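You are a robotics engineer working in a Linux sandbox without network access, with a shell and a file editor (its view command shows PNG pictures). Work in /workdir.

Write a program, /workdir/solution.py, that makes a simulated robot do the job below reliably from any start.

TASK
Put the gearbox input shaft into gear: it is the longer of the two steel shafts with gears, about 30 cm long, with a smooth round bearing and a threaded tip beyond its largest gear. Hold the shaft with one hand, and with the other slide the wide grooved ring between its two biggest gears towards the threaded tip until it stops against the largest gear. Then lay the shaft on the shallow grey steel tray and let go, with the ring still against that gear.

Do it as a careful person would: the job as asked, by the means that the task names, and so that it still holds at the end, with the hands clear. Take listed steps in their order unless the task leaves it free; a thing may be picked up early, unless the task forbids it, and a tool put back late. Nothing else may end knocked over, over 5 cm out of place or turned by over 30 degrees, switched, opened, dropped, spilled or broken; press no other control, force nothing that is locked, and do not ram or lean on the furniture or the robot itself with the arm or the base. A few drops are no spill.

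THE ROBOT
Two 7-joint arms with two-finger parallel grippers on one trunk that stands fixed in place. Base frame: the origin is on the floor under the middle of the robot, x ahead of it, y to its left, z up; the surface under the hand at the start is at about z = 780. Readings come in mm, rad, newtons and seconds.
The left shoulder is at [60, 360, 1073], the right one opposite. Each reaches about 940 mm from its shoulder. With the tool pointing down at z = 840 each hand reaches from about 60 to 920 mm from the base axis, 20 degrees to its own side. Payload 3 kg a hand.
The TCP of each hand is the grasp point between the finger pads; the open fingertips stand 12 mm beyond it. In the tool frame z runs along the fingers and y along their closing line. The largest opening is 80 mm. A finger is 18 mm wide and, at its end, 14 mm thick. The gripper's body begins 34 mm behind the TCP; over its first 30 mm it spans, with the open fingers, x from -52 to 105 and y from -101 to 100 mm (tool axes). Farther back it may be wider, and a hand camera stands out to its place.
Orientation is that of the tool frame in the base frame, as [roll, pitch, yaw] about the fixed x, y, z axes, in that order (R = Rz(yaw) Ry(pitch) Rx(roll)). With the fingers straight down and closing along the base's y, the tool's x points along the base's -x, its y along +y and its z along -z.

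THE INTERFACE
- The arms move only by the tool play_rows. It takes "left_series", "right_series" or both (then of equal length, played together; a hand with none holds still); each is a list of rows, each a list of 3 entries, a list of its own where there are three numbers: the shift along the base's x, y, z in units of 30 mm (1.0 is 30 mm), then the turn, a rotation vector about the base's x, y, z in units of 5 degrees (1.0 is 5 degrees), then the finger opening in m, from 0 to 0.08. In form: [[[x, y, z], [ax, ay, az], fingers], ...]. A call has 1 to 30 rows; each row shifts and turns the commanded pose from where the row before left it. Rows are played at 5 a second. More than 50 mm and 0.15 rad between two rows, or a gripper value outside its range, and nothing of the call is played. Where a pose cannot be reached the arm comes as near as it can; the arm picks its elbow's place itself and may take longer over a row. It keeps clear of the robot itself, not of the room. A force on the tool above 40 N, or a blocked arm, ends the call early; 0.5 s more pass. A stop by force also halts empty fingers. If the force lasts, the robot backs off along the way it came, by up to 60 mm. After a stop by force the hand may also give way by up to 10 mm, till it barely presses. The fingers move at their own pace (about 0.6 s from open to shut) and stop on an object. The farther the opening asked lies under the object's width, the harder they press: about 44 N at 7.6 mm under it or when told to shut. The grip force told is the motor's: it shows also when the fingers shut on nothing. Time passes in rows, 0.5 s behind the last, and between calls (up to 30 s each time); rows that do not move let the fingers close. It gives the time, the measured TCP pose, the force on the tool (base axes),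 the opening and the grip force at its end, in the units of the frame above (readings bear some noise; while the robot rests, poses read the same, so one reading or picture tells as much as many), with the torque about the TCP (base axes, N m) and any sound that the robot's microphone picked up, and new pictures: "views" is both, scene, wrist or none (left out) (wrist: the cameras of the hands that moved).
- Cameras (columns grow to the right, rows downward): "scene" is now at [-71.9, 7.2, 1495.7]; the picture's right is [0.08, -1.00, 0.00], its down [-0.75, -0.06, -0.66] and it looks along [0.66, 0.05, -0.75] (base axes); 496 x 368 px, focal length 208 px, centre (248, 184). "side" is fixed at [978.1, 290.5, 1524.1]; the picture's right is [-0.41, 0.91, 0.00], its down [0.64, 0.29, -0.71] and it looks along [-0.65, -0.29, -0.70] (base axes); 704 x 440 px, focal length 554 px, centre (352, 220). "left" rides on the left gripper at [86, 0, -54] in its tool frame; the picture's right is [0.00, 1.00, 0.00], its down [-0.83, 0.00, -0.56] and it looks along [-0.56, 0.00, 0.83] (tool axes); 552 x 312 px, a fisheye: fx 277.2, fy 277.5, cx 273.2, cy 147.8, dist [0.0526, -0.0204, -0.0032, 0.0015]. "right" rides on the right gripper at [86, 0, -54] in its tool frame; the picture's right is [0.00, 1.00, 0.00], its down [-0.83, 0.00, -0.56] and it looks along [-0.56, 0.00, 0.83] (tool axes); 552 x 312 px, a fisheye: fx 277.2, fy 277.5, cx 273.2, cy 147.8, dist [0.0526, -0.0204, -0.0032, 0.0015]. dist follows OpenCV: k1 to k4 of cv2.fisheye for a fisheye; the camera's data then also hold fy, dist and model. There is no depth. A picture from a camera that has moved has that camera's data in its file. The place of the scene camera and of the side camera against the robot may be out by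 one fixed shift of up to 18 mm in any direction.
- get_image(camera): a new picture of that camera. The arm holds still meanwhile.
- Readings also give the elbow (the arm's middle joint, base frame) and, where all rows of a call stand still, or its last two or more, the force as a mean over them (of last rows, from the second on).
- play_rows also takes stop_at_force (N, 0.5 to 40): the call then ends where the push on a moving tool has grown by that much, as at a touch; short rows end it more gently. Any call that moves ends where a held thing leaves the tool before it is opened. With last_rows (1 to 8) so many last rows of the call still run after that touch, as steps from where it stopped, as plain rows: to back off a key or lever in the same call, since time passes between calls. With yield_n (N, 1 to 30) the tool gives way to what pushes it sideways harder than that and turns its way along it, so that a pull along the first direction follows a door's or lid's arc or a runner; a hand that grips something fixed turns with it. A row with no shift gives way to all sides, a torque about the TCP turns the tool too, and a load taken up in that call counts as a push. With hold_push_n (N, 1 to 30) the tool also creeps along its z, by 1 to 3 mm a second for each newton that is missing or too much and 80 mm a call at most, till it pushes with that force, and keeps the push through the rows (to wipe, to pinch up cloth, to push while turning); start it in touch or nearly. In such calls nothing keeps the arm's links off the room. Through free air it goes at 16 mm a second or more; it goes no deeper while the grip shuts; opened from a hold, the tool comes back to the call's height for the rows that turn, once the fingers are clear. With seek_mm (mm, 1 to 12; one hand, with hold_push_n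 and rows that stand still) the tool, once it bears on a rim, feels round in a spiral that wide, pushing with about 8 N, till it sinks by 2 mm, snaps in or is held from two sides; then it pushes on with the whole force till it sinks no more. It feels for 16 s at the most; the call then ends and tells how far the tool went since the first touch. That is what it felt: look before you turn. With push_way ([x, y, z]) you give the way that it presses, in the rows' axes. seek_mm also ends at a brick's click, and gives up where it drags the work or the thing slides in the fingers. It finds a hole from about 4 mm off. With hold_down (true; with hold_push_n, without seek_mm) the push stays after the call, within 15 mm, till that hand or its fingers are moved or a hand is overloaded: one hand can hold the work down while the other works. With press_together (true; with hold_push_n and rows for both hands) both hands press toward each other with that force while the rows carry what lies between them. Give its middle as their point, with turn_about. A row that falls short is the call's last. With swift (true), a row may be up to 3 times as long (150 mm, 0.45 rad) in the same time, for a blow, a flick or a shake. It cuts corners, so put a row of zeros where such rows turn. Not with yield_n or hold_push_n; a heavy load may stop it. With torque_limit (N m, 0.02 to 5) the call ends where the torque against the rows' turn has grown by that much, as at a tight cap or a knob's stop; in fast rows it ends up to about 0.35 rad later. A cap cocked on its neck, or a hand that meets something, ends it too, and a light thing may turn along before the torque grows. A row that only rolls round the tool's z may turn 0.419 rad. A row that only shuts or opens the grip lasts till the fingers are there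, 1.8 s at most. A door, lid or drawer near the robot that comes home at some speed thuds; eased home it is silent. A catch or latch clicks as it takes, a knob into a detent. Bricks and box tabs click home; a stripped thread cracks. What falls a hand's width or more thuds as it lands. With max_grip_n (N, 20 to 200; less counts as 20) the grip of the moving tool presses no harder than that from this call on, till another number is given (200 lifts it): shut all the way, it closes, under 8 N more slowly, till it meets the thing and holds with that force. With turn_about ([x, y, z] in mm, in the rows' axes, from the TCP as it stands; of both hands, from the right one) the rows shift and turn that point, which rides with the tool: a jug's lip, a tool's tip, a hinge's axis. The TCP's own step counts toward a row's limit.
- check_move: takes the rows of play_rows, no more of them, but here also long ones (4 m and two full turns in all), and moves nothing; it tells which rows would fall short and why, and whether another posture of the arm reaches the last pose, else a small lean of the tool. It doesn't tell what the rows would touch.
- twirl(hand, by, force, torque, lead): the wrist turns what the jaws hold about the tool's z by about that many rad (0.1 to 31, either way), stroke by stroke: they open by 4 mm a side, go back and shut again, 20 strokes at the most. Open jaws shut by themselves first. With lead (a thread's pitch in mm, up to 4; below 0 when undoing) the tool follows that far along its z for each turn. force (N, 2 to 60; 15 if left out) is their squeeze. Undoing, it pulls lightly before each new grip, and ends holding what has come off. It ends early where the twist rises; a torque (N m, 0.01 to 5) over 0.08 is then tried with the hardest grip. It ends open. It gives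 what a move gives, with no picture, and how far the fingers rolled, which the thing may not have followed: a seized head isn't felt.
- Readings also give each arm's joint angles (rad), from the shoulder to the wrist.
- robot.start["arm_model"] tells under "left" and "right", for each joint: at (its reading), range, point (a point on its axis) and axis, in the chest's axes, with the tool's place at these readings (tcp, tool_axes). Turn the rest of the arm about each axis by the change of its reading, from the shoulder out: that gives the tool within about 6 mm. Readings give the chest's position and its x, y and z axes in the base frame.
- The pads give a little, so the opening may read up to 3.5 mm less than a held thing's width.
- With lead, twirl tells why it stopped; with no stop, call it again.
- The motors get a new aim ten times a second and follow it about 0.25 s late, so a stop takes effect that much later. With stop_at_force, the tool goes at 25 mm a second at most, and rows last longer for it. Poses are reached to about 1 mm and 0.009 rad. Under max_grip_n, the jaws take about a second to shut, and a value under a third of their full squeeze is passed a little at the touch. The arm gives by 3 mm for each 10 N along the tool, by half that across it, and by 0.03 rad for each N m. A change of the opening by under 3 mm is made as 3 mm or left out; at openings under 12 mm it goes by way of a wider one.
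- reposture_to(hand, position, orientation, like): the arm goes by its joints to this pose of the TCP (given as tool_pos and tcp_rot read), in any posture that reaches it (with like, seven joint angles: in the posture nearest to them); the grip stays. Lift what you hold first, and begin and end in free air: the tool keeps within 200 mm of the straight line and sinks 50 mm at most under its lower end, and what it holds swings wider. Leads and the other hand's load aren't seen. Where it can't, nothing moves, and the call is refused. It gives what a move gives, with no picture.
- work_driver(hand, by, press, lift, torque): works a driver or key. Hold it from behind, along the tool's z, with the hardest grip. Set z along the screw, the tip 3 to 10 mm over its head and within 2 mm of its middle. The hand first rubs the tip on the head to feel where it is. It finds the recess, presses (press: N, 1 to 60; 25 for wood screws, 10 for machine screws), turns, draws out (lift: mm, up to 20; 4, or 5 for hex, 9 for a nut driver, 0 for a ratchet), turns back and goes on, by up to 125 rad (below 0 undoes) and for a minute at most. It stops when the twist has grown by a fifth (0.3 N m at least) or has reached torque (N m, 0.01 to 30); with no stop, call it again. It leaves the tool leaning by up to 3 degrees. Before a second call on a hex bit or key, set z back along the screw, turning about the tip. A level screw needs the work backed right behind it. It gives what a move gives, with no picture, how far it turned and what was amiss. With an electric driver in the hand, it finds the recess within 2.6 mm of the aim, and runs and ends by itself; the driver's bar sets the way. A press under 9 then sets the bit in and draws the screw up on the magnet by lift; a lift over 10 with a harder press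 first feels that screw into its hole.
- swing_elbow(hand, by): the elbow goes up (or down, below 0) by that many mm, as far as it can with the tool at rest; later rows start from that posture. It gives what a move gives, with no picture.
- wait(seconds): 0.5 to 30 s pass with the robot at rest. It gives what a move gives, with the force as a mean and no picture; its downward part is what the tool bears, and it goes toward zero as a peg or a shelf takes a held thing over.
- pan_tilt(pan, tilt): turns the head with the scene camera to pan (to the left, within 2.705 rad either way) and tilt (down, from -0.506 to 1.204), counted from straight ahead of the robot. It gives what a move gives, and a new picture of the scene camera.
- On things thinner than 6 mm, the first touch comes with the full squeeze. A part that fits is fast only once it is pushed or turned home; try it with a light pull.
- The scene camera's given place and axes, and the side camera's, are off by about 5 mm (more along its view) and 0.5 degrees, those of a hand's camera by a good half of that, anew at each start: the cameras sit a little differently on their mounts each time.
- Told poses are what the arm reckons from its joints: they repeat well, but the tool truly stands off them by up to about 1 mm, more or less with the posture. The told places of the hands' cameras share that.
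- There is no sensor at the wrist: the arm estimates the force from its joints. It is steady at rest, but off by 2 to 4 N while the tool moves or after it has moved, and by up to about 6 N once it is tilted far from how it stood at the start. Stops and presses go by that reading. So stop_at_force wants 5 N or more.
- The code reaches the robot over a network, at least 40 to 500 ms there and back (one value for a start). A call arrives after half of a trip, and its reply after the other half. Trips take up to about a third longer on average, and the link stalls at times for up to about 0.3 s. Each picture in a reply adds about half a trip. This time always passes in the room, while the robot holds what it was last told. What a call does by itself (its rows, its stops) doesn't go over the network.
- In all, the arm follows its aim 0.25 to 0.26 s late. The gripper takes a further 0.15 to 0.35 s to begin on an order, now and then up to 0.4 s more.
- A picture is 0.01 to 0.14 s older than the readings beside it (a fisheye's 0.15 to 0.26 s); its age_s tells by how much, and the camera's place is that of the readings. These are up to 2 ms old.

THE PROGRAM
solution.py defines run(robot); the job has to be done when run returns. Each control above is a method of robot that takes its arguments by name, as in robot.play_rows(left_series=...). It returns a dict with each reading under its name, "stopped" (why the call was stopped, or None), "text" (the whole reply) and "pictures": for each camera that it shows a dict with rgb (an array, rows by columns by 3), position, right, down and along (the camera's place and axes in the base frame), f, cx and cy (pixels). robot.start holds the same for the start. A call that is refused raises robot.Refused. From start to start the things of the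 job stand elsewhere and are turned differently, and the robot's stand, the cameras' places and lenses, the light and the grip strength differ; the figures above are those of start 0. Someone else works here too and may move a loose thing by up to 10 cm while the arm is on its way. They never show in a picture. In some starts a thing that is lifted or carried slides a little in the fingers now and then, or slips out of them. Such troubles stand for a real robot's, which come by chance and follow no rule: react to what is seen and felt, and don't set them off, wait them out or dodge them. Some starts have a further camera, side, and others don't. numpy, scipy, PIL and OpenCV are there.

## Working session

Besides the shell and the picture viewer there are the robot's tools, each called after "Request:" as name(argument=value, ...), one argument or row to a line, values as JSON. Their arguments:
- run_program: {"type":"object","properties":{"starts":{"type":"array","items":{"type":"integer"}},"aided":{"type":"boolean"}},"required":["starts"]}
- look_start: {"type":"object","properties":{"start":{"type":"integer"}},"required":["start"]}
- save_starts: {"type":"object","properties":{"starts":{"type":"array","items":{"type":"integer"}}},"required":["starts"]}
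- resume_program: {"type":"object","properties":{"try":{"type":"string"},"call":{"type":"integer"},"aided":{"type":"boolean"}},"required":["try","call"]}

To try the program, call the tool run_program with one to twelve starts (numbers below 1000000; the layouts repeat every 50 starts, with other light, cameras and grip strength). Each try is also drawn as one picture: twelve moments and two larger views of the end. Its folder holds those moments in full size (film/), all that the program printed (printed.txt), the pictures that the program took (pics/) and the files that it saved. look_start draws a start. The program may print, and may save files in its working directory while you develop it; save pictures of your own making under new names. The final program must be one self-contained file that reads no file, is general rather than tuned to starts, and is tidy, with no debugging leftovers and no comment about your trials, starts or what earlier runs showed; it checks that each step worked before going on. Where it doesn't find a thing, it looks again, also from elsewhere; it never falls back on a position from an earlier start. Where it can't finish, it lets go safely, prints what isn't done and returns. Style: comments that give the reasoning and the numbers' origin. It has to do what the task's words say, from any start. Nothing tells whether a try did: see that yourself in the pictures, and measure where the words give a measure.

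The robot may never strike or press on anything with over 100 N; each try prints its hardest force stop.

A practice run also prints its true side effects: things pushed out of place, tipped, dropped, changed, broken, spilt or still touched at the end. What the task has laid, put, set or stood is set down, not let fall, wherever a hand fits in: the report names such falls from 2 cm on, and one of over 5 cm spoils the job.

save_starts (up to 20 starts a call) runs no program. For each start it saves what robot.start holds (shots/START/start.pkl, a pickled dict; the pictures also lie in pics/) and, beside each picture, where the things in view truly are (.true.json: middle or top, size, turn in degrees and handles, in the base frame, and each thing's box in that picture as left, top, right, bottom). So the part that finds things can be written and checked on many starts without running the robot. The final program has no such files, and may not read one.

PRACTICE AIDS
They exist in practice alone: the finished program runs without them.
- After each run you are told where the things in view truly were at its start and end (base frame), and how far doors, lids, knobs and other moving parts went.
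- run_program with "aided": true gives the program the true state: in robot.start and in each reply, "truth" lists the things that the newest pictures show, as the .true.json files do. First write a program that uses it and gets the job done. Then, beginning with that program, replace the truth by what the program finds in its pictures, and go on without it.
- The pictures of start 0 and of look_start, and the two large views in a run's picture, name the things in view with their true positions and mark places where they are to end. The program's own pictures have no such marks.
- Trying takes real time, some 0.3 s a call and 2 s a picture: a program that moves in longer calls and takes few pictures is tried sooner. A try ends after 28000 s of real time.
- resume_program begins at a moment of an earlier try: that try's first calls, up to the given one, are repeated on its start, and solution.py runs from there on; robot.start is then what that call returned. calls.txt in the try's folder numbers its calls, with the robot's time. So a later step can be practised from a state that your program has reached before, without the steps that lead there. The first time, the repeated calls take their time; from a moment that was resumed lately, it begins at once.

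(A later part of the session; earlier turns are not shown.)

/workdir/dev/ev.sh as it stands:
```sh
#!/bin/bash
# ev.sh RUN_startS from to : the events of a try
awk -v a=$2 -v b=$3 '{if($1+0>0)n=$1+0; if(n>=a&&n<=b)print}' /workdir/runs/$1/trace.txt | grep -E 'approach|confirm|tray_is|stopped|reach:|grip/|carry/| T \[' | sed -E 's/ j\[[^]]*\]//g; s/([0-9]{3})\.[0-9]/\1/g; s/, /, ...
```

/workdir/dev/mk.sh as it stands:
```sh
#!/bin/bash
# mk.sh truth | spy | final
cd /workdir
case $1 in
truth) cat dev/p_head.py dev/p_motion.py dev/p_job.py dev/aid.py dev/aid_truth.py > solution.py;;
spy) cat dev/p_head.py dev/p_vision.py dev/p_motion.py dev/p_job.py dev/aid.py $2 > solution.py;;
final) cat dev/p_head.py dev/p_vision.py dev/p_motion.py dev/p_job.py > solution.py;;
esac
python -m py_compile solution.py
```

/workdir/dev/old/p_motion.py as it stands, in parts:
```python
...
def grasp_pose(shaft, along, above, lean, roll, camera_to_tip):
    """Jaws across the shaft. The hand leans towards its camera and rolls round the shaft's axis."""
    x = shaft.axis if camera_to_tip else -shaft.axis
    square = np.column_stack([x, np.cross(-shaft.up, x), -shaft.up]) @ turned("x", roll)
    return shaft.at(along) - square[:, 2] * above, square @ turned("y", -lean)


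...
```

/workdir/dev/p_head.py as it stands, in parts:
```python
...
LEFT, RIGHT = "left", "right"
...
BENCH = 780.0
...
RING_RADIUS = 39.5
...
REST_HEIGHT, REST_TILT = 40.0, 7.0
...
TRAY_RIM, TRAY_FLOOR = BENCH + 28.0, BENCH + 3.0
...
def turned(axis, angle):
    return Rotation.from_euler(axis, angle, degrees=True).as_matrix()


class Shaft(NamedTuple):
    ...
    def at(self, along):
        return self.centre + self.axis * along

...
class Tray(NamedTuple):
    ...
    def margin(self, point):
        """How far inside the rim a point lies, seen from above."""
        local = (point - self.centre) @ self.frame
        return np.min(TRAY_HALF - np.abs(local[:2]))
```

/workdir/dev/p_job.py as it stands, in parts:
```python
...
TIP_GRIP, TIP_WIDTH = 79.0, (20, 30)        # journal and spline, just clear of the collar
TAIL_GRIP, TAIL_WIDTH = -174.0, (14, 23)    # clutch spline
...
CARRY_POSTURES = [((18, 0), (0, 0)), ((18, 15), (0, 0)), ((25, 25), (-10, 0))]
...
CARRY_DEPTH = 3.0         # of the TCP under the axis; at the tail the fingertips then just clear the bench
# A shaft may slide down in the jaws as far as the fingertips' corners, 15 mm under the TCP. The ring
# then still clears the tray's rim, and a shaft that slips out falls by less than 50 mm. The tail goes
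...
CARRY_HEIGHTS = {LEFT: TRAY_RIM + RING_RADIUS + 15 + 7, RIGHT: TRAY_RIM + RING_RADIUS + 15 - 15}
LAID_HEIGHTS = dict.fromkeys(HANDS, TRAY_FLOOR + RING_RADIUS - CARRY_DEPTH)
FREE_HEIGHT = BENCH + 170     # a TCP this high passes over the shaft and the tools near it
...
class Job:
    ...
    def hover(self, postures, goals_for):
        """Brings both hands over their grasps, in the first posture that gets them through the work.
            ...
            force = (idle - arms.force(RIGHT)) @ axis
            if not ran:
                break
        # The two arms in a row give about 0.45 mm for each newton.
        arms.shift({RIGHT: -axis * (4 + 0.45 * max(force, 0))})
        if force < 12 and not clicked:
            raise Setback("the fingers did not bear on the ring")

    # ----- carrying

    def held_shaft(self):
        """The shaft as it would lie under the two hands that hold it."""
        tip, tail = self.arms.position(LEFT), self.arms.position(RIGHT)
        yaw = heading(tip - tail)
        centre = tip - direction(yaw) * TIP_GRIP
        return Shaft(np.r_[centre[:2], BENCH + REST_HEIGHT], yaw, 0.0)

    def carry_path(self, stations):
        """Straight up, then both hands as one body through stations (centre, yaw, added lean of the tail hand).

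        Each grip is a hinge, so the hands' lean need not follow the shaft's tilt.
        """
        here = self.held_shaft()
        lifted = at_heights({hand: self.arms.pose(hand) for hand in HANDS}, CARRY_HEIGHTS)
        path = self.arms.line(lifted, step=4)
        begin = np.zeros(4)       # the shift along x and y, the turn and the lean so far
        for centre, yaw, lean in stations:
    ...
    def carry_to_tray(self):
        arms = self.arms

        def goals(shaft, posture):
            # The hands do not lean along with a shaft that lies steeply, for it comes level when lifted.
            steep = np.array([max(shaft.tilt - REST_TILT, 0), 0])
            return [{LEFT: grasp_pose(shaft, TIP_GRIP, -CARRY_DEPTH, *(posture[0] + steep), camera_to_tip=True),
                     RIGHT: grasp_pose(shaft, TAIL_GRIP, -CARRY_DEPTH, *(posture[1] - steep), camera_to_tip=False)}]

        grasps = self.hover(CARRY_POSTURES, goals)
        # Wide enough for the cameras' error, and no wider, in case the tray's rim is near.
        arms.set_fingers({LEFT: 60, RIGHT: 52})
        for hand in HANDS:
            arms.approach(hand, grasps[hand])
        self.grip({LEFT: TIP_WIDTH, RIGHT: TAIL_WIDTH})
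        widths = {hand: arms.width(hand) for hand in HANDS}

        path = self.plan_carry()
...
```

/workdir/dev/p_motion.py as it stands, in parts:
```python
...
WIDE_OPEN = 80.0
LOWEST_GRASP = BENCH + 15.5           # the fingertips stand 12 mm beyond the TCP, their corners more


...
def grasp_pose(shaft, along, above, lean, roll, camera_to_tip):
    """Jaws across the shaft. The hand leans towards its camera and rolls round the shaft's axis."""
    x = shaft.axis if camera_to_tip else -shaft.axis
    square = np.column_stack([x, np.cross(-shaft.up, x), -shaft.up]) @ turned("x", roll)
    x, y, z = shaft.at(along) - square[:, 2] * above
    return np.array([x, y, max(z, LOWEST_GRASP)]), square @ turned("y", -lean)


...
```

Request:
run_program(
  starts=[40,41,42,43,44,45,46,47,48,49],
)

```text
start 40: the program ran to its end; ended at 193 s after 96 calls; force stops 0; side effects: none; picture: runs/031_start40/film.png
truly, at the start (base frame, mm): input shaft middle [540.0, -103.0, 815.0], turned -90.0 degrees; synchro sleeve middle [496.0, -103.0, 820.0], slid to 0.0 (shut -5.0, open 5.0); steel parts tray middle [694.0, 262.0, 794.0], turned -120.0 degrees; ball bearing middle [454.0, -102.0, 826.0], turned -90.0 degrees; fourth gear middle [474.0, -102.0, 823.0], turned to 0.5 degrees (shut 0.0, open 360.0); spacer collar middle [442.0, -101.0, 827.0], turned -90.0 degrees; third gear middle [516.0, -103.0, 818.0], turned to 0.2 degrees (shut 0.0, open 360.0)
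truly, at the end (base frame, mm): input shaft middle [673.0, 229.0, 822.0], turned 150.0 degrees; synchro sleeve middle [697.0, 272.0, 823.0], slid to 5.0 (shut -5.0, open 5.0); steel parts tray middle [694.0, 262.0, 794.0], turned -120.0 degrees; fourth gear middle [706.0, 287.0, 823.0], turned to 1.9 degrees (shut 0.0, open 360.0); ball bearing middle [716.0, 305.0, 823.0], turned 150.0 degrees; spacer collar middle [721.0, 315.0, 823.0], turned 150.0 degrees; third gear middle [685.0, 251.0, 822.0], turned to 0.4 degrees (shut 0.0, open 360.0); wire brush middle [735.0, 590.0, 800.0], turned -86.0 degrees
truly, parts that move: synchro sleeve slides from -5 (shut) to 5 (open) mm: 0 at the start, 0 to 5 on the way, 5 at the end; fourth gear turns from 0 (shut) to 360 (open) degrees: 0.5 at the start, 0 to 2.9 on the way, 1.9 at the end; third gear turns from 0 (shut) to 360 (open) degrees: 0.2 at the start, -0.1 to 0.4 on the way, 0.4 at the end
Done: the shaft lies on the tray with the ring against the largest gear.

start 41: the program ran to its end; ended at 242 s after 113 calls; force stops 1, the hardest at 40 N; side effects: none; picture: runs/031_start41/film.png
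truly, at the start (base frame, mm): input shaft middle [540.0, -203.0, 815.0], turned -90.0 degrees; synchro sleeve middle [496.0, -202.0, 820.0], slid to 0.0 (shut -5.0, open 5.0); steel parts tray middle [607.0, 110.0, 794.0], turned 176.0 degrees; spacer collar middle [442.0, -201.0, 827.0], turned -90.0 degrees; ball bearing middle [454.0, -202.0, 826.0], turned -90.0 degrees; fourth gear middle [474.0, -202.0, 823.0], turned to 0.5 degrees (shut 0.0, open 360.0); third gear middle [516.0, -203.0, 818.0], turned to 0.2 degrees (shut 0.0, open 360.0)
truly, at the end (base frame, mm): input shaft middle [544.0, 90.0, 828.0], turned -75.0 degrees; synchro sleeve middle [581.0, 122.0, 825.0], slid to 5.0 (shut -5.0, open 5.0); steel parts tray middle [611.0, 103.0, 794.0], turned 172.0 degrees; wire brush middle [735.0, 490.0, 800.0], turned -86.0 degrees; spacer collar middle [619.0, 154.0, 823.0], turned -75.0 degrees; ball bearing middle [610.0, 146.0, 823.0], turned -75.0 degrees; fourth gear middle [595.0, 133.0, 824.0], turned to 2.3 degrees (shut 0.0, open 360.0); third gear middle [563.0, 106.0, 827.0], turned to -28.4 degrees (shut 0.0, open 360.0)
truly, parts that move: synchro sleeve slides from -5 (shut) to 5 (open) mm: 0 at the start, 0 to 5 on the way, 5 at the end; fourth gear turns from 0 (shut) to 360 (open) degrees: 0.5 at the start, 0.3 to 3.2 on the way, 2.3 at the end; third gear turns from 0 (shut) to 360 (open) degrees: 0.2 at the start, -28.4 to 0.3 on the way, -28.4 at the end
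Starting over: the shaft slipped from the right hand.
Starting over: the left hand closed to 56 mm, not on its place.
Done: the shaft lies on the tray with the ring against the largest gear.

start 42: the program ran to its end; ended at 230 s after 93 calls; force stops 0; side effects: none; picture: runs/031_start42/film.png
truly, at the start (base frame, mm): input shaft middle [490.0, -153.0, 815.0], turned -90.0 degrees; synchro sleeve middle [446.0, -152.0, 820.0], slid to 0.0 (shut -5.0, open 5.0); steel parts tray middle [520.0, 161.0, 794.0], turned 122.0 degrees; fourth gear middle [424.0, -152.0, 823.0], turned to 0.5 degrees (shut 0.0, open 360.0); ball bearing middle [404.0, -152.0, 826.0], turned -90.0 degrees; spacer collar middle [392.0, -151.0, 827.0], turned -90.0 degrees; third gear middle [466.0, -153.0, 818.0], turned to 0.2 degrees (shut 0.0, open 360.0); flange bolt middle [853.0, 134.0, 786.0], turned 5.0 degrees; flange bolt middle [891.0, 167.0, 786.0], turned -30.0 degrees; flange bolt middle [887.0, 110.0, 786.0], turned 70.0 degrees; flange bolt middle [918.0, 144.0, 786.0], turned 20.0 degrees; long shift fork middle [871.0, 376.0, 807.0], turned -4.0 degrees; wire brush middle [685.0, 540.0, 800.0], turned -86.0 degrees
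truly, at the end (base frame, mm): input shaft middle [494.0, 149.0, 829.0], turned 121.0 degrees; synchro sleeve middle [536.0, 174.0, 827.0], slid to 5.0 (shut -5.0, open 5.0); steel parts tray middle [520.0, 161.0, 794.0], turned 122.0 degrees; spacer collar middle [578.0, 200.0, 826.0], turned 121.0 degrees; ball bearing middle [568.0, 194.0, 826.0], turned 121.0 degrees; fourth gear middle [551.0, 183.0, 827.0], turned to 2.6 degrees (shut 0.0, open 360.0); third gear middle [515.0, 162.0, 828.0], turned to 0.3 degrees (shut 0.0, open 360.0); wire brush middle [685.0, 540.0, 800.0], turned -86.0 degrees
truly, parts that move: synchro sleeve slides from -5 (shut) to 5 (open) mm: 0 at the start, 0 to 5 on the way, 5 at the end; fourth gear turns from 0 (shut) to 360 (open) degrees: 0.5 at the start, 0.3 to 2.6 on the way, 2.6 at the end; third gear turns from 0 (shut) to 360 (open) degrees: 0.2 at the start, -0.3 to 0.3 on the way, 0.3 at the end
Done: the shaft lies on the tray with the ring against the largest gear.

start 43: the program ran to its end; ended at 210 s after 91 calls; force stops 0; side effects: none; picture: runs/031_start43/film.png
truly, at the start (base frame, mm): input shaft middle [540.0, -153.0, 815.0], turned -90.0 degrees; synchro sleeve middle [496.0, -152.0, 820.0], slid to 0.0 (shut -5.0, open 5.0); steel parts tray middle [593.0, 202.0, 794.0], turned -154.0 degrees; third gear middle [516.0, -153.0, 818.0], turned to 0.2 degrees (shut 0.0, open 360.0); fourth gear middle [474.0, -152.0, 823.0], turned to 0.5 degrees (shut 0.0, open 360.0); ball bearing middle [454.0, -152.0, 826.0], turned -90.0 degrees; spacer collar middle [442.0, -151.0, 827.0], turned -90.0 degrees; flange bolt middle [903.0, 134.0, 786.0], turned 5.0 degrees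; wire brush middle [735.0, 540.0, 800.0], turned -86.0 degrees; flange bolt middle [941.0, 167.0, 786.0], turned -30.0 degrees; flange bolt middle [937.0, 110.0, 786.0], turned 70.0 degrees
truly, at the end (base frame, mm): input shaft middle [556.0, 188.0, 822.0], turned 116.0 degrees; synchro sleeve middle [600.0, 209.0, 823.0], slid to 5.0 (shut -5.0, open 5.0); steel parts tray middle [593.0, 202.0, 794.0], turned -154.0 degrees; third gear middle [577.0, 198.0, 822.0], turned to -1.2 degrees (shut 0.0, open 360.0); fourth gear middle [615.0, 217.0, 823.0], turned to 2.2 degrees (shut 0.0, open 360.0); ball bearing middle [633.0, 226.0, 823.0], turned 116.0 degrees; spacer collar middle [644.0, 231.0, 823.0], turned 116.0 degrees; wire brush middle [735.0, 540.0, 800.0], turned -86.0 degrees
truly, parts that move: synchro sleeve slides from -5 (shut) to 5 (open) mm: 0 at the start, 0 to 5 on the way, 5 at the end; third gear turns from 0 (shut) to 360 (open) degrees: 0.2 at the start, -1.2 to 0.2 on the way, -1.2 at the end; fourth gear turns from 0 (shut) to 360 (open) degrees: 0.5 at the start, 0.5 to 2.9 on the way, 2.2 at the end
Done: the shaft lies on the tray with the ring against the largest gear.

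start 44: the program ran to its end; ended at 206 s after 93 calls; force stops 0; side effects: none; picture: runs/031_start44/film.png
truly, at the start (base frame, mm): input shaft middle [540.0, -153.0, 815.0], turned -90.0 degrees; synchro sleeve middle [496.0, -152.0, 820.0], slid to 0.0 (shut -5.0, open 5.0); steel parts tray middle [572.0, 170.0, 794.0], turned 59.0 degrees; third gear middle [516.0, -153.0, 818.0], turned to 0.2 degrees (shut 0.0, open 360.0); fourth gear middle [474.0, -152.0, 823.0], turned to 0.5 degrees (shut 0.0, open 360.0); ball bearing middle [454.0, -152.0, 826.0], turned -90.0 degrees; spacer collar middle [442.0, -151.0, 827.0], turned -90.0 degrees; flange bolt middle [903.0, 134.0, 786.0], turned 5.0 degrees; soft-faced mallet middle [857.0, -49.0, 795.0], turned -131.0 degrees; flange bolt middle [937.0, 110.0, 786.0], turned 70.0 degrees; flange bolt middle [941.0, 167.0, 786.0], turned -30.0 degrees
truly, at the end (base frame, mm): input shaft middle [551.0, 138.0, 822.0], turned 150.0 degrees; synchro sleeve middle [576.0, 180.0, 823.0], slid to 5.0 (shut -5.0, open 5.0); steel parts tray middle [572.0, 170.0, 794.0], turned 59.0 degrees; spacer collar middle [601.0, 223.0, 823.0], turned 150.0 degrees; ball bearing middle [595.0, 212.0, 823.0], turned 150.0 degrees; fourth gear middle [585.0, 195.0, 823.0], turned to 2.2 degrees (shut 0.0, open 360.0); third gear middle [564.0, 159.0, 822.0], turned to -1.3 degrees (shut 0.0, open 360.0); wire brush middle [735.0, 540.0, 800.0], turned -86.0 degrees
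truly, parts that move: synchro sleeve slides from -5 (shut) to 5 (open) mm: 0 at the start, 0 to 5 on the way, 5 at the end; third gear turns from 0 (shut) to 360 (open) degrees: 0.2 at the start, -1.3 to 0.3 on the way, -1.3 at the end; fourth gear turns from 0 (shut) to 360 (open) degrees: 0.5 at the start, 0.5 to 3.1 on the way, 2.2 at the end
Done: the shaft lies on the tray with the ring against the largest gear.

start 45: the program ran to its end; ended at 220 s after 95 calls; force stops 0; side effects: none; picture: runs/031_start45/film.png
truly, at the start (base frame, mm): input shaft middle [490.0, -203.0, 815.0], turned -90.0 degrees; synchro sleeve middle [446.0, -203.0, 820.0], slid to 0.0 (shut -5.0, open 5.0); steel parts tray middle [552.0, 201.0, 794.0], turned 38.0 degrees; third gear middle [466.0, -203.0, 818.0], turned to 0.2 degrees (shut 0.0, open 360.0); fourth gear middle [424.0, -202.0, 823.0], turned to 0.5 degrees (shut 0.0, open 360.0); ball bearing middle [404.0, -202.0, 826.0], turned -90.0 degrees; spacer collar middle [392.0, -201.0, 827.0], turned -90.0 degrees; dark oily rag middle [895.0, -325.0, 791.0], its own corners [[877.0, -307.0, 780.0], [857.0, -366.0, 799.0], [860.0, -370.0, 789.0], [970.0, -300.0, 782.0]], 45% lying open; soft-faced mallet middle [807.0, -99.0, 795.0], turned -131.0 degrees; extension bar middle [819.0, -622.0, 787.0], turned -146.0 degrees; short shift fork middle [968.0, -406.0, 801.0], turned -57.0 degrees
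truly, at the end (base frame, mm): input shaft middle [519.0, 177.0, 822.0], turned 128.0 degrees; synchro sleeve middle [558.0, 207.0, 823.0], slid to 5.0 (shut -5.0, open 5.0); steel parts tray middle [552.0, 201.0, 794.0], turned 38.0 degrees; spacer collar middle [596.0, 238.0, 823.0], turned 128.0 degrees; ball bearing middle [587.0, 231.0, 823.0], turned 128.0 degrees; fourth gear middle [571.0, 218.0, 823.0], turned to 2.0 degrees (shut 0.0, open 360.0); third gear middle [538.0, 192.0, 822.0], turned to -0.1 degrees (shut 0.0, open 360.0); wire brush middle [685.0, 490.0, 800.0], turned -86.0 degrees
truly, parts that move: synchro sleeve slides from -5 (shut) to 5 (open) mm: 0 at the start, 0 to 5 on the way, 5 at the end; third gear turns from 0 (shut) to 360 (open) degrees: 0.2 at the start, -0.3 to 0.2 on the way, -0.1 at the end; fourth gear turns from 0 (shut) to 360 (open) degrees: 0.5 at the start, 0.5 to 2.7 on the way, 2 at the end
Done: the shaft lies on the tray with the ring against the largest gear.

start 46: the program ran to its end; ended at 235 s after 119 calls; force stops 0; side effects: none; picture: runs/031_start46/film.png
truly, at the start (base frame, mm): input shaft middle [590.0, -153.0, 815.0], turned -90.0 degrees; synchro sleeve middle [546.0, -153.0, 820.0], slid to 0.0 (shut -5.0, open 5.0); steel parts tray middle [717.0, 272.0, 794.0], turned 9.0 degrees; third gear middle [566.0, -153.0, 818.0], turned to 0.2 degrees (shut 0.0, open 360.0); fourth gear middle [524.0, -152.0, 823.0], turned to 0.5 degrees (shut 0.0, open 360.0); ball bearing middle [504.0, -152.0, 826.0], turned -90.0 degrees; spacer collar middle [492.0, -151.0, 827.0], turned -90.0 degrees
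truly, at the end (base frame, mm): input shaft middle [675.0, 270.0, 822.0], turned 100.0 degrees; synchro sleeve middle [723.0, 279.0, 823.0], slid to 5.0 (shut -5.0, open 5.0); steel parts tray middle [717.0, 272.0, 794.0], turned 9.0 degrees; third gear middle [699.0, 274.0, 822.0], turned to -2.0 degrees (shut 0.0, open 360.0); fourth gear middle [740.0, 282.0, 823.0], turned to 2.5 degrees (shut 0.0, open 360.0); ball bearing middle [760.0, 286.0, 823.0], turned 100.0 degrees; spacer collar middle [772.0, 288.0, 823.0], turned 100.0 degrees
truly, parts that move: synchro sleeve slides from -5 (shut) to 5 (open) mm: 0 at the start, 0 to 5 on the way, 5 at the end; third gear turns from 0 (shut) to 360 (open) degrees: 0.2 at the start, -2.1 to 0.3 on the way, -2 at the end; fourth gear turns from 0 (shut) to 360 (open) degrees: 0.5 at the start, 0.4 to 3 on the way, 2.5 at the end
Starting over: the shaft slipped from the left hand.
Done: the shaft lies on the tray with the ring against the largest gear.

start 47: the program ran to its end; ended at 193 s after 91 calls; force stops 0; side effects: none; picture: runs/031_start47/film.png
truly, at the start (base frame, mm): input shaft middle [540.0, -153.0, 815.0], turned -90.0 degrees; synchro sleeve middle [496.0, -153.0, 820.0], slid to 0.0 (shut -5.0, open 5.0); steel parts tray middle [700.0, 202.0, 794.0], turned -27.0 degrees; third gear middle [516.0, -153.0, 818.0], turned to 0.2 degrees (shut 0.0, open 360.0); fourth gear middle [474.0, -152.0, 823.0], turned to 0.5 degrees (shut 0.0, open 360.0); ball bearing middle [454.0, -152.0, 826.0], turned -90.0 degrees; spacer collar middle [442.0, -151.0, 827.0], turned -90.0 degrees
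truly, at the end (base frame, mm): input shaft middle [688.0, 174.0, 828.0], turned 152.0 degrees; synchro sleeve middle [710.0, 218.0, 825.0], slid to 5.0 (shut -5.0, open 5.0); steel parts tray middle [700.0, 202.0, 794.0], turned -27.0 degrees; wire brush middle [735.0, 540.0, 800.0], turned -86.0 degrees; spacer collar middle [732.0, 262.0, 822.0], turned 152.0 degrees; ball bearing middle [727.0, 252.0, 822.0], turned 152.0 degrees; fourth gear middle [718.0, 234.0, 824.0], turned to 1.8 degrees (shut 0.0, open 360.0); third gear middle [699.0, 196.0, 826.0], turned to -1.9 degrees (shut 0.0, open 360.0)
truly, parts that move: synchro sleeve slides from -5 (shut) to 5 (open) mm: 0 at the start, 0 to 5 on the way, 5 at the end; third gear turns from 0 (shut) to 360 (open) degrees: 0.2 at the start, -1.9 to 0.2 on the way, -1.9 at the end; fourth gear turns from 0 (shut) to 360 (open) degrees: 0.5 at the start, 0 to 2.5 on the way, 1.8 at the end
Done: the shaft lies on the tray with the ring against the largest gear.

start 48: the program ran to its end; ended at 202 s after 94 calls; force stops 0; side effects: none; picture: runs/031_start48/film.png
truly, at the start (base frame, mm): input shaft middle [590.0, -203.0, 815.0], turned -90.0 degrees; synchro sleeve middle [546.0, -203.0, 820.0], slid to 0.0 (shut -5.0, open 5.0); steel parts tray middle [622.0, 210.0, 794.0], turned 167.0 degrees; spacer collar middle [492.0, -201.0, 827.0], turned -90.0 degrees; ball bearing middle [504.0, -202.0, 826.0], turned -90.0 degrees; fourth gear middle [524.0, -202.0, 823.0], turned to 0.5 degrees (shut 0.0, open 360.0); third gear middle [566.0, -203.0, 818.0], turned to 0.2 degrees (shut 0.0, open 360.0)
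truly, at the end (base frame, mm): input shaft middle [586.0, 212.0, 822.0], turned 89.0 degrees; synchro sleeve middle [635.0, 211.0, 823.0], slid to 5.0 (shut -5.0, open 5.0); steel parts tray middle [622.0, 210.0, 794.0], turned 167.0 degrees; third gear middle [610.0, 212.0, 822.0], turned to -5.7 degrees (shut 0.0, open 360.0); fourth gear middle [652.0, 211.0, 823.0], turned to 1.9 degrees (shut 0.0, open 360.0); ball bearing middle [672.0, 211.0, 823.0], turned 89.0 degrees; spacer collar middle [684.0, 210.0, 823.0], turned 89.0 degrees; wire brush middle [785.0, 490.0, 800.0], turned -86.0 degrees
truly, parts that move: synchro sleeve slides from -5 (shut) to 5 (open) mm: 0 at the start, 0 to 5 on the way, 5 at the end; fourth gear turns from 0 (shut) to 360 (open) degrees: 0.5 at the start, 0.4 to 2.7 on the way, 1.9 at the end; third gear turns from 0 (shut) to 360 (open) degrees: 0.2 at the start, -5.9 to 0.3 on the way, -5.7 at the end
Done: the shaft lies on the tray with the ring against the largest gear.

start 49: the program ran to its end; ended at 201 s after 94 calls; force stops 0; side effects: none; picture: runs/031_start49/film.png
truly, at the start (base frame, mm): input shaft middle [540.0, -203.0, 815.0], turned -90.0 degrees; synchro sleeve middle [496.0, -203.0, 820.0], slid to 0.0 (shut -5.0, open 5.0); steel parts tray middle [700.0, 223.0, 794.0], turned 173.0 degrees; spacer collar middle [442.0, -201.0, 827.0], turned -90.0 degrees; ball bearing middle [454.0, -202.0, 826.0], turned -90.0 degrees; fourth gear middle [474.0, -202.0, 823.0], turned to 0.5 degrees (shut 0.0, open 360.0); third gear middle [516.0, -203.0, 818.0], turned to 0.2 degrees (shut 0.0, open 360.0)
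truly, at the end (base frame, mm): input shaft middle [658.0, 220.0, 822.0], turned 96.0 degrees; synchro sleeve middle [707.0, 225.0, 823.0], slid to 5.0 (shut -5.0, open 5.0); steel parts tray middle [700.0, 223.0, 794.0], turned 173.0 degrees; wire brush middle [735.0, 490.0, 800.0], turned -86.0 degrees; third gear middle [682.0, 222.0, 822.0], turned to -2.4 degrees (shut 0.0, open 360.0); fourth gear middle [724.0, 226.0, 823.0], turned to 1.8 degrees (shut 0.0, open 360.0)
truly, parts that move: synchro sleeve slides from -5 (shut) to 5 (open) mm: 0 at the start, 0 to 5 on the way, 5 at the end; fourth gear turns from 0 (shut) to 360 (open) degrees: 0.5 at the start, 0.5 to 2.6 on the way, 1.8 at the end; third gear turns from 0 (shut) to 360 (open) degrees: 0.2 at the start, -2.4 to 0.2 on the way, -2.4 at the end
Done: the shaft lies on the tray with the ring against the largest gear.
```

```bash
cd /workdir; sed -n '70,115p' runs/031_start41/calls.txt | cut -c1-150; ls runs/031_start41/pics/*.png | tr '\n' ' ' | sed 's#runs/031_start41/pics/##g'; python - <<'EOF'
import glob,cv2,numpy as np
F=sorted(glob.glob('/workdir/runs/031_start41/pics/*.png'))[-6:]
ims=[cv2.imread(f) for f in F]
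for i,f in zip(ims,F): cv2.putText(i,f.split('/')[-1],(5,15),0,0.5,(0,255,255),1)
cv2.imwrite('/workdir/dev/look.png',np.vstack([np.hstack(ims[k:k+2]) for k in (0,2,4)]))
EOF
```

```text
70 142.1 s play_rows
71 144.7 s play_rows
72 145.1 s check_move
73 152.1 s play_rows
74 158.9 s play_rows
75 163.5 s play_rows
76 165.0 s play_rows
77 166.5 s play_rows
78 169.9 s play_rows
79 172.2 s play_rows
80 174.1 s play_rows
81 176.0 s play_rows
82 179.0 s reposture_to
83 182.1 s reposture_to
84 184.7 s reposture_to
85 184.9 s get_image
86 187.9 s reposture_to
87 188.2 s get_image
88 191.8 s reposture_to
89 192.0 s get_image
90 195.0 s reposture_to
91 198.1 s reposture_to
92 200.3 s reposture_to
93 200.4 s check_move
94 202.6 s play_rows
95 202.8 s get_image
96 203.1 s get_image
97 204.8 s play_rows
98 207.3 s play_rows
99 211.0 s play_rows
100 212.4 s play_rows
101 216.0 s play_rows
102 217.2 s play_rows
103 219.9 s play_rows
104 222.2 s play_rows
105 224.3 s play_rows
106 226.2 s play_rows
107 229.3 s reposture_to
108 232.2 s reposture_to
109 234.5 s reposture_to
110 234.7 s get_image
111 238.2 s reposture_to
112 238.4 s get_image
113 241.4 s reposture_to
000_left.png 000_right.png 000_scene.png 000_side.png 005_left.png 007_right.png 012_right.png 015_right.png 023_left.png 024_right.png 063_right.png 067_left.png 069_right.png 074_left.png 077_left.png 084_left.png 085_right.png 110_left.png 112_left.png 115_left.png 122_left.png 123_right.png 139_left.png 141_left.png 
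```

View /workdir/dev/look.png

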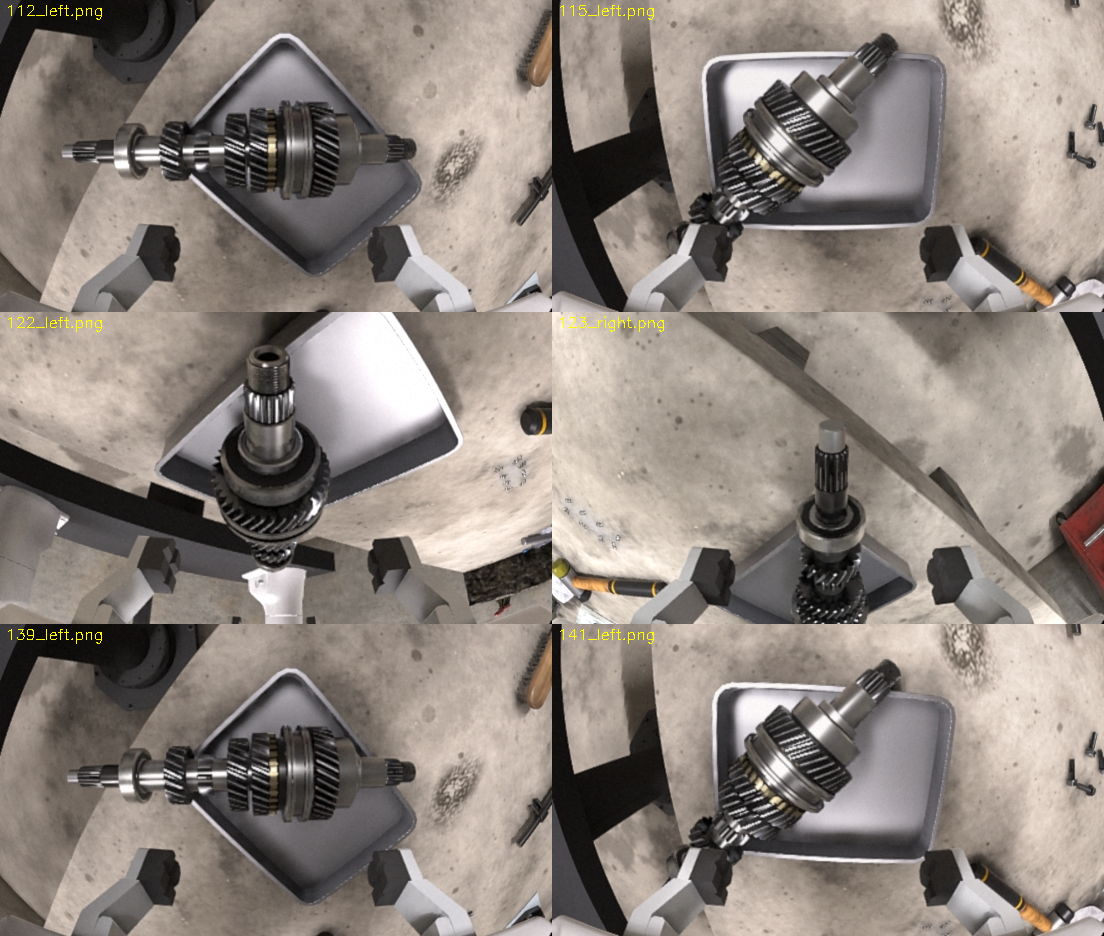

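```bash
cd /workdir/dev; python - <<'EOF'
m=open('p_motion.py').read()
m=m.replace('''LOWEST_GRASP = BENCH + 15.5           # the fingertips stand 12 mm beyond the TCP, their corners more
''','''FINGERTIPS = 15.0                     # under the TCP: 12 mm, and 3 more at the corners of a leaning hand
''')
m=m.replace('''    x, y, z = shaft.at(along) - square[:, 2] * above
    return np.array([x, y, max(z, LOWEST_GRASP)]), square @ turned("y", -lean)
''','''    return shaft.at(along) - square[:, 2] * above, square @ turned("y", -lean)
''')
open('p_motion.py','w').write(m)
j=open('p_job.py').read()
old=j[j.index("            # The hands do not lean along with"):j.index("        grasps = self.hover(CARRY_POSTURES")]
j=j.replace(old,'''            # The hands do not lean along with a shaft that lies steeply, for it comes level when lifted.
            steep = np.array([max(shaft.tilt - REST_TILT, 0), 0])
            tip, tail = (self.grip_height(shaft.at(along)) for along in (TIP_GRIP, TAIL_GRIP))
            return [{LEFT: grasp_pose(shaft, TIP_GRIP, tip, *(posture[0] + steep), camera_to_tip=True),
                     RIGHT: grasp_pose(shaft, TAIL_GRIP, tail, *(posture[1] - steep), camera_to_tip=False)}]

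''')
j=j.replace('''    # ----- carrying

''','''    # ----- carrying

    def grip_height(self, point):
        """Of the TCP over the axis: deep where there is room, else with the fingertips over the bench or rim.

        The open fingers reach 45 mm to each side, and hold no longer once the axis is near their tips.
        """
        ground = TRAY_RIM if abs(self.tray.margin(point)) < 45 else BENCH
        return np.clip(ground + FINGERTIPS + 1 - point[2], -CARRY_DEPTH, 5)

''')
old=j[j.index("# A shaft may slide down in the jaws"):j.index("LAID_HEIGHTS =")]
j=j.replace(old,'''# A shaft may slide down in the jaws as far as the fingertips. The ring then still clears the tray's
# rim, and a shaft that slips out falls by less than 50 mm. The tail goes lower than the tip, as it lies.
CARRY_HEIGHTS = {LEFT: TRAY_RIM + RING_RADIUS + FINGERTIPS + 7, RIGHT: TRAY_RIM + RING_RADIUS + FINGERTIPS - 15}
''')
open('p_job.py','w').write(j)
EOF
./mk.sh spy; grep -n "CARRY_DEPTH\|FINGERTIPS" p_*.py
```

```text
p_job.py:18:CARRY_DEPTH = 3.0         # of the TCP under the axis; at the tail the fingertips then just clear the bench
p_job.py:21:CARRY_HEIGHTS = {LEFT: TRAY_RIM + RING_RADIUS + FINGERTIPS + 7, RIGHT: TRAY_RIM + RING_RADIUS + FINGERTIPS - 15}
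p_job.py:22:LAID_HEIGHTS = dict.fromkeys(HANDS, TRAY_FLOOR + RING_RADIUS - CARRY_DEPTH)
p_job.py:177:        return np.clip(ground + FINGERTIPS + 1 - point[2], -CARRY_DEPTH, 5)
p_motion.py:12:FINGERTIPS = 15.0                     # under the TCP: 12 mm, and 3 more at the corners of a leaning hand
```

Request:
run_program(
  starts=[41],
  aided=true,
)

```text
start 41: the program ran to its end; ended at 279 s after 135 calls; force stops 0; side effects: none; picture: runs/032_start41/film.png
truly, at the start (base frame, mm): input shaft middle [540.0, -203.0, 815.0], turned -90.0 degrees; synchro sleeve middle [496.0, -202.0, 820.0], slid to 0.0 (shut -5.0, open 5.0); steel parts tray middle [607.0, 110.0, 794.0], turned 176.0 degrees; spacer collar middle [442.0, -201.0, 827.0], turned -90.0 degrees; ball bearing middle [454.0, -202.0, 826.0], turned -90.0 degrees; fourth gear middle [474.0, -202.0, 823.0], turned to 0.5 degrees (shut 0.0, open 360.0); third gear middle [516.0, -203.0, 818.0], turned to 0.2 degrees (shut 0.0, open 360.0)
truly, at the end (base frame, mm): input shaft middle [572.0, 118.0, 822.0], turned 97.0 degrees; synchro sleeve middle [621.0, 124.0, 823.0], slid to 5.0 (shut -5.0, open 5.0); steel parts tray middle [610.0, 124.0, 794.0], turned 175.0 degrees; wire brush middle [735.0, 490.0, 800.0], turned -86.0 degrees; third gear middle [596.0, 121.0, 822.0], turned to -7.7 degrees (shut 0.0, open 360.0)
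truly, parts that move: synchro sleeve slides from -5 (shut) to 5 (open) mm: 0 at the start, 0 to 5 on the way, 5 at the end; fourth gear turns from 0 (shut) to 360 (open) degrees: 0.5 at the start, 0.3 to 3.2 on the way, 2.4 at the end; third gear turns from 0 (shut) to 360 (open) degrees: 0.2 at the start, -7.7 to 0.2 on the way, -7.7 at the end
Starting over: the shaft slipped from the left hand.
Done: the shaft lies on the tray with the ring against the largest gear.
```

```bash
cd /workdir; dev/ev.sh 032_start41 66 150 200
```

```text
67 hover/view T [488,-205,820] [-0.99,0.06,0.12] 5.0 [607,110] 176
   # confirm_shaft [488,-203,820] 176 7.0  ERR [4.2,-1.4,0.8] -0.1 0.1
71 approach t141 l[410,-198,826] F[-0.7,0.9,1.8] w60.0/0.1
72 approach t142 l[410,-198,827] F[-1.3,0.9,1.3] w60.0/0.1
73 approach t146 r[660,-214,796] F[-0.4,-0.9,0.9] w51.7/0.1
74 grip/set_fingers t149 l[410,-199,827] F[-0.2,-2.9,2.2] w26.4/25.8 r[660,-214,797] F[-0.2,-1.3,0.7] w20.4/25.8
75 plan_carry/can_follow every row is in reach
76 carry t156 l[477,-102,868] F[-2.2,0.4,-10.1] w26.3/26.0 r[655,-281,847] F[-0.1,0.5,-6.6] w20.3/26.0
77 carry t163 l[629,27.0,868] F[-0.2,-0.6,-10.7] w26.2/26.3 r[505,-192,847] F[-0.1,-1.5,-6.9] w20.2/25.7
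78 carry t165 l[661,58.4,869] F[-0.6,1.9,-0.7] w0.0/13.4 r[462,-97.2,847] F[0.5,-3.5,-5.7] w20.6/26.1 STOP 10 (left hand): the held thing left the tool
101 find/look_at/view T [602,-5.0,820] [0.83,0.54,0.12] 5.0 [610,124] 175
   # confirm_shaft [597,-6.0,820] 33.2 7.0  ERR [0.6,1.7,1.2] 0.2 0.1
114 approach t230 l[663,36.7,827] F[-0.1,1.4,0.6] w60.0/0.0
115 approach t234 r[453,-99.4,797] F[1.3,-1.1,0.9] w51.7/0.0
116 approach t235 r[453,-100,797] F[1.2,-0.9,0.8] w51.7/0.0
117 grip/set_fingers t238 l[663,36.5,827] F[2.7,-0.3,0.2] w26.9/25.5 r[452,-101,796] F[-0.6,-2.4,1.3] w18.0/25.9
118 plan_carry/can_follow every row is in reach
119 carry t244 l[695,132,868] F[-0.7,1.6,-12.5] w26.8/26.0 r[444,102,847] F[0.2,-1.6,-6.5] w18.1/26.2
120 view T [621,124,862] [0.99,0.12,0.11] 5.0 [610,124] 175
   # tray_is_under True
121 carry t248 l[696,130,825] F[1.1,3.8,-11.4] w26.9/25.9 r[443,103,824] F[-1.0,-0.9,-1.7] w18.1/25.7
132 find/look_at/view T [621,124,823] [0.99,0.11,0.01] 5.0 [610,124] 175
```

Request:
resume_program(
  try="031_start41",
  call=84,
  aided=true,
)

```text
start 41: the program ran to its end; ended at 295 s after 54 calls; force stops 0; side effects: none; picture: runs/033_start41/film.png
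truly, at the start (base frame, mm): input shaft middle [540.0, -203.0, 815.0], turned -90.0 degrees; synchro sleeve middle [496.0, -202.0, 820.0], slid to 0.0 (shut -5.0, open 5.0); steel parts tray middle [607.0, 110.0, 794.0], turned 176.0 degrees; spacer collar middle [442.0, -201.0, 827.0], turned -90.0 degrees; ball bearing middle [454.0, -202.0, 826.0], turned -90.0 degrees; fourth gear middle [474.0, -202.0, 823.0], turned to 0.5 degrees (shut 0.0, open 360.0); third gear middle [516.0, -203.0, 818.0], turned to 0.2 degrees (shut 0.0, open 360.0)
truly, at the end (base frame, mm): input shaft middle [571.0, 114.0, 822.0], turned -89.0 degrees; synchro sleeve middle [620.0, 111.0, 823.0], slid to 5.0 (shut -5.0, open 5.0); steel parts tray middle [609.0, 107.0, 794.0], turned 174.0 degrees; wire brush middle [735.0, 490.0, 800.0], turned -86.0 degrees; third gear middle [595.0, 113.0, 822.0], turned to -28.2 degrees (shut 0.0, open 360.0)
truly, parts that move: synchro sleeve slides from -5 (shut) to 5 (open) mm: 0 at the start, 0 to 5 on the way, 5 at the end; fourth gear turns from 0 (shut) to 360 (open) degrees: 0.5 at the start, 0.3 to 3.2 on the way, 2.8 at the end; third gear turns from 0 (shut) to 360 (open) degrees: 0.2 at the start, -28.2 to 0.3 on the way, -28.2 at the end
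Done: the shaft lies on the tray with the ring against the largest gear.
```

```bash
cd /workdir; dev/ev.sh 033_start41 0 150 200; cd dev; (cat inject.py; echo "KINDS=['R','R','L','LR']; FRAC=(0.84,0.97); SEED=7") > inj_cfg.py; ./mk.sh spy dev/inj_cfg.py
```

```text
3 find/leads/view T [582,122,825] [0.76,0.65,-0.06] 5.0 [607,110] 176
   # confirm_shaft [577,115,821] 40.1 -3.6  ERR [-2.9,-2.0,-4.4] -0.4 -0.2
32 approach t244 l[637,165,821] F[1.0,1.3,1.7] w60.0/0.1
33 approach t248 r[444,3.2,828] F[-0.7,-0.4,1.4] w51.8/0.0
34 grip/set_fingers t250 l[637,167,822] F[-1.9,4.1,3.5] w26.6/25.6 r[444,3.1,828] F[-1.2,-0.3,1.7] w17.9/26.4
35 plan_carry/can_follow every row is in reach
36 carry t257 l[692,99.4,868] F[-3.7,2.4,-10.7] w26.6/26.2 r[440,119,847] F[2.8,-1.1,-6.1] w17.6/26.1
37 carry t258 l[692,99.8,868] F[-4.6,2.5,-11.3] w26.6/25.8 r[440,119,847] F[3.7,-1.0,-6.0] w17.6/26.4
38 view T [620,106,860] [1.0,-0.08,0.02] 5.0 [609,107] 174
   # tray_is_under True
39 carry t262 l[692,100,827] F[-2.3,-0.5,-9.3] w26.5/26.6 r[441,120,823] F[2.1,-0.8,-4.8] w17.6/26.6 STOP 14 (left hand): the force on the tool changed by as much as was asked
51 find/look_at/view T [620,111,823] [1.0,-0.06,0.01] 5.0 [609,107] 174
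```

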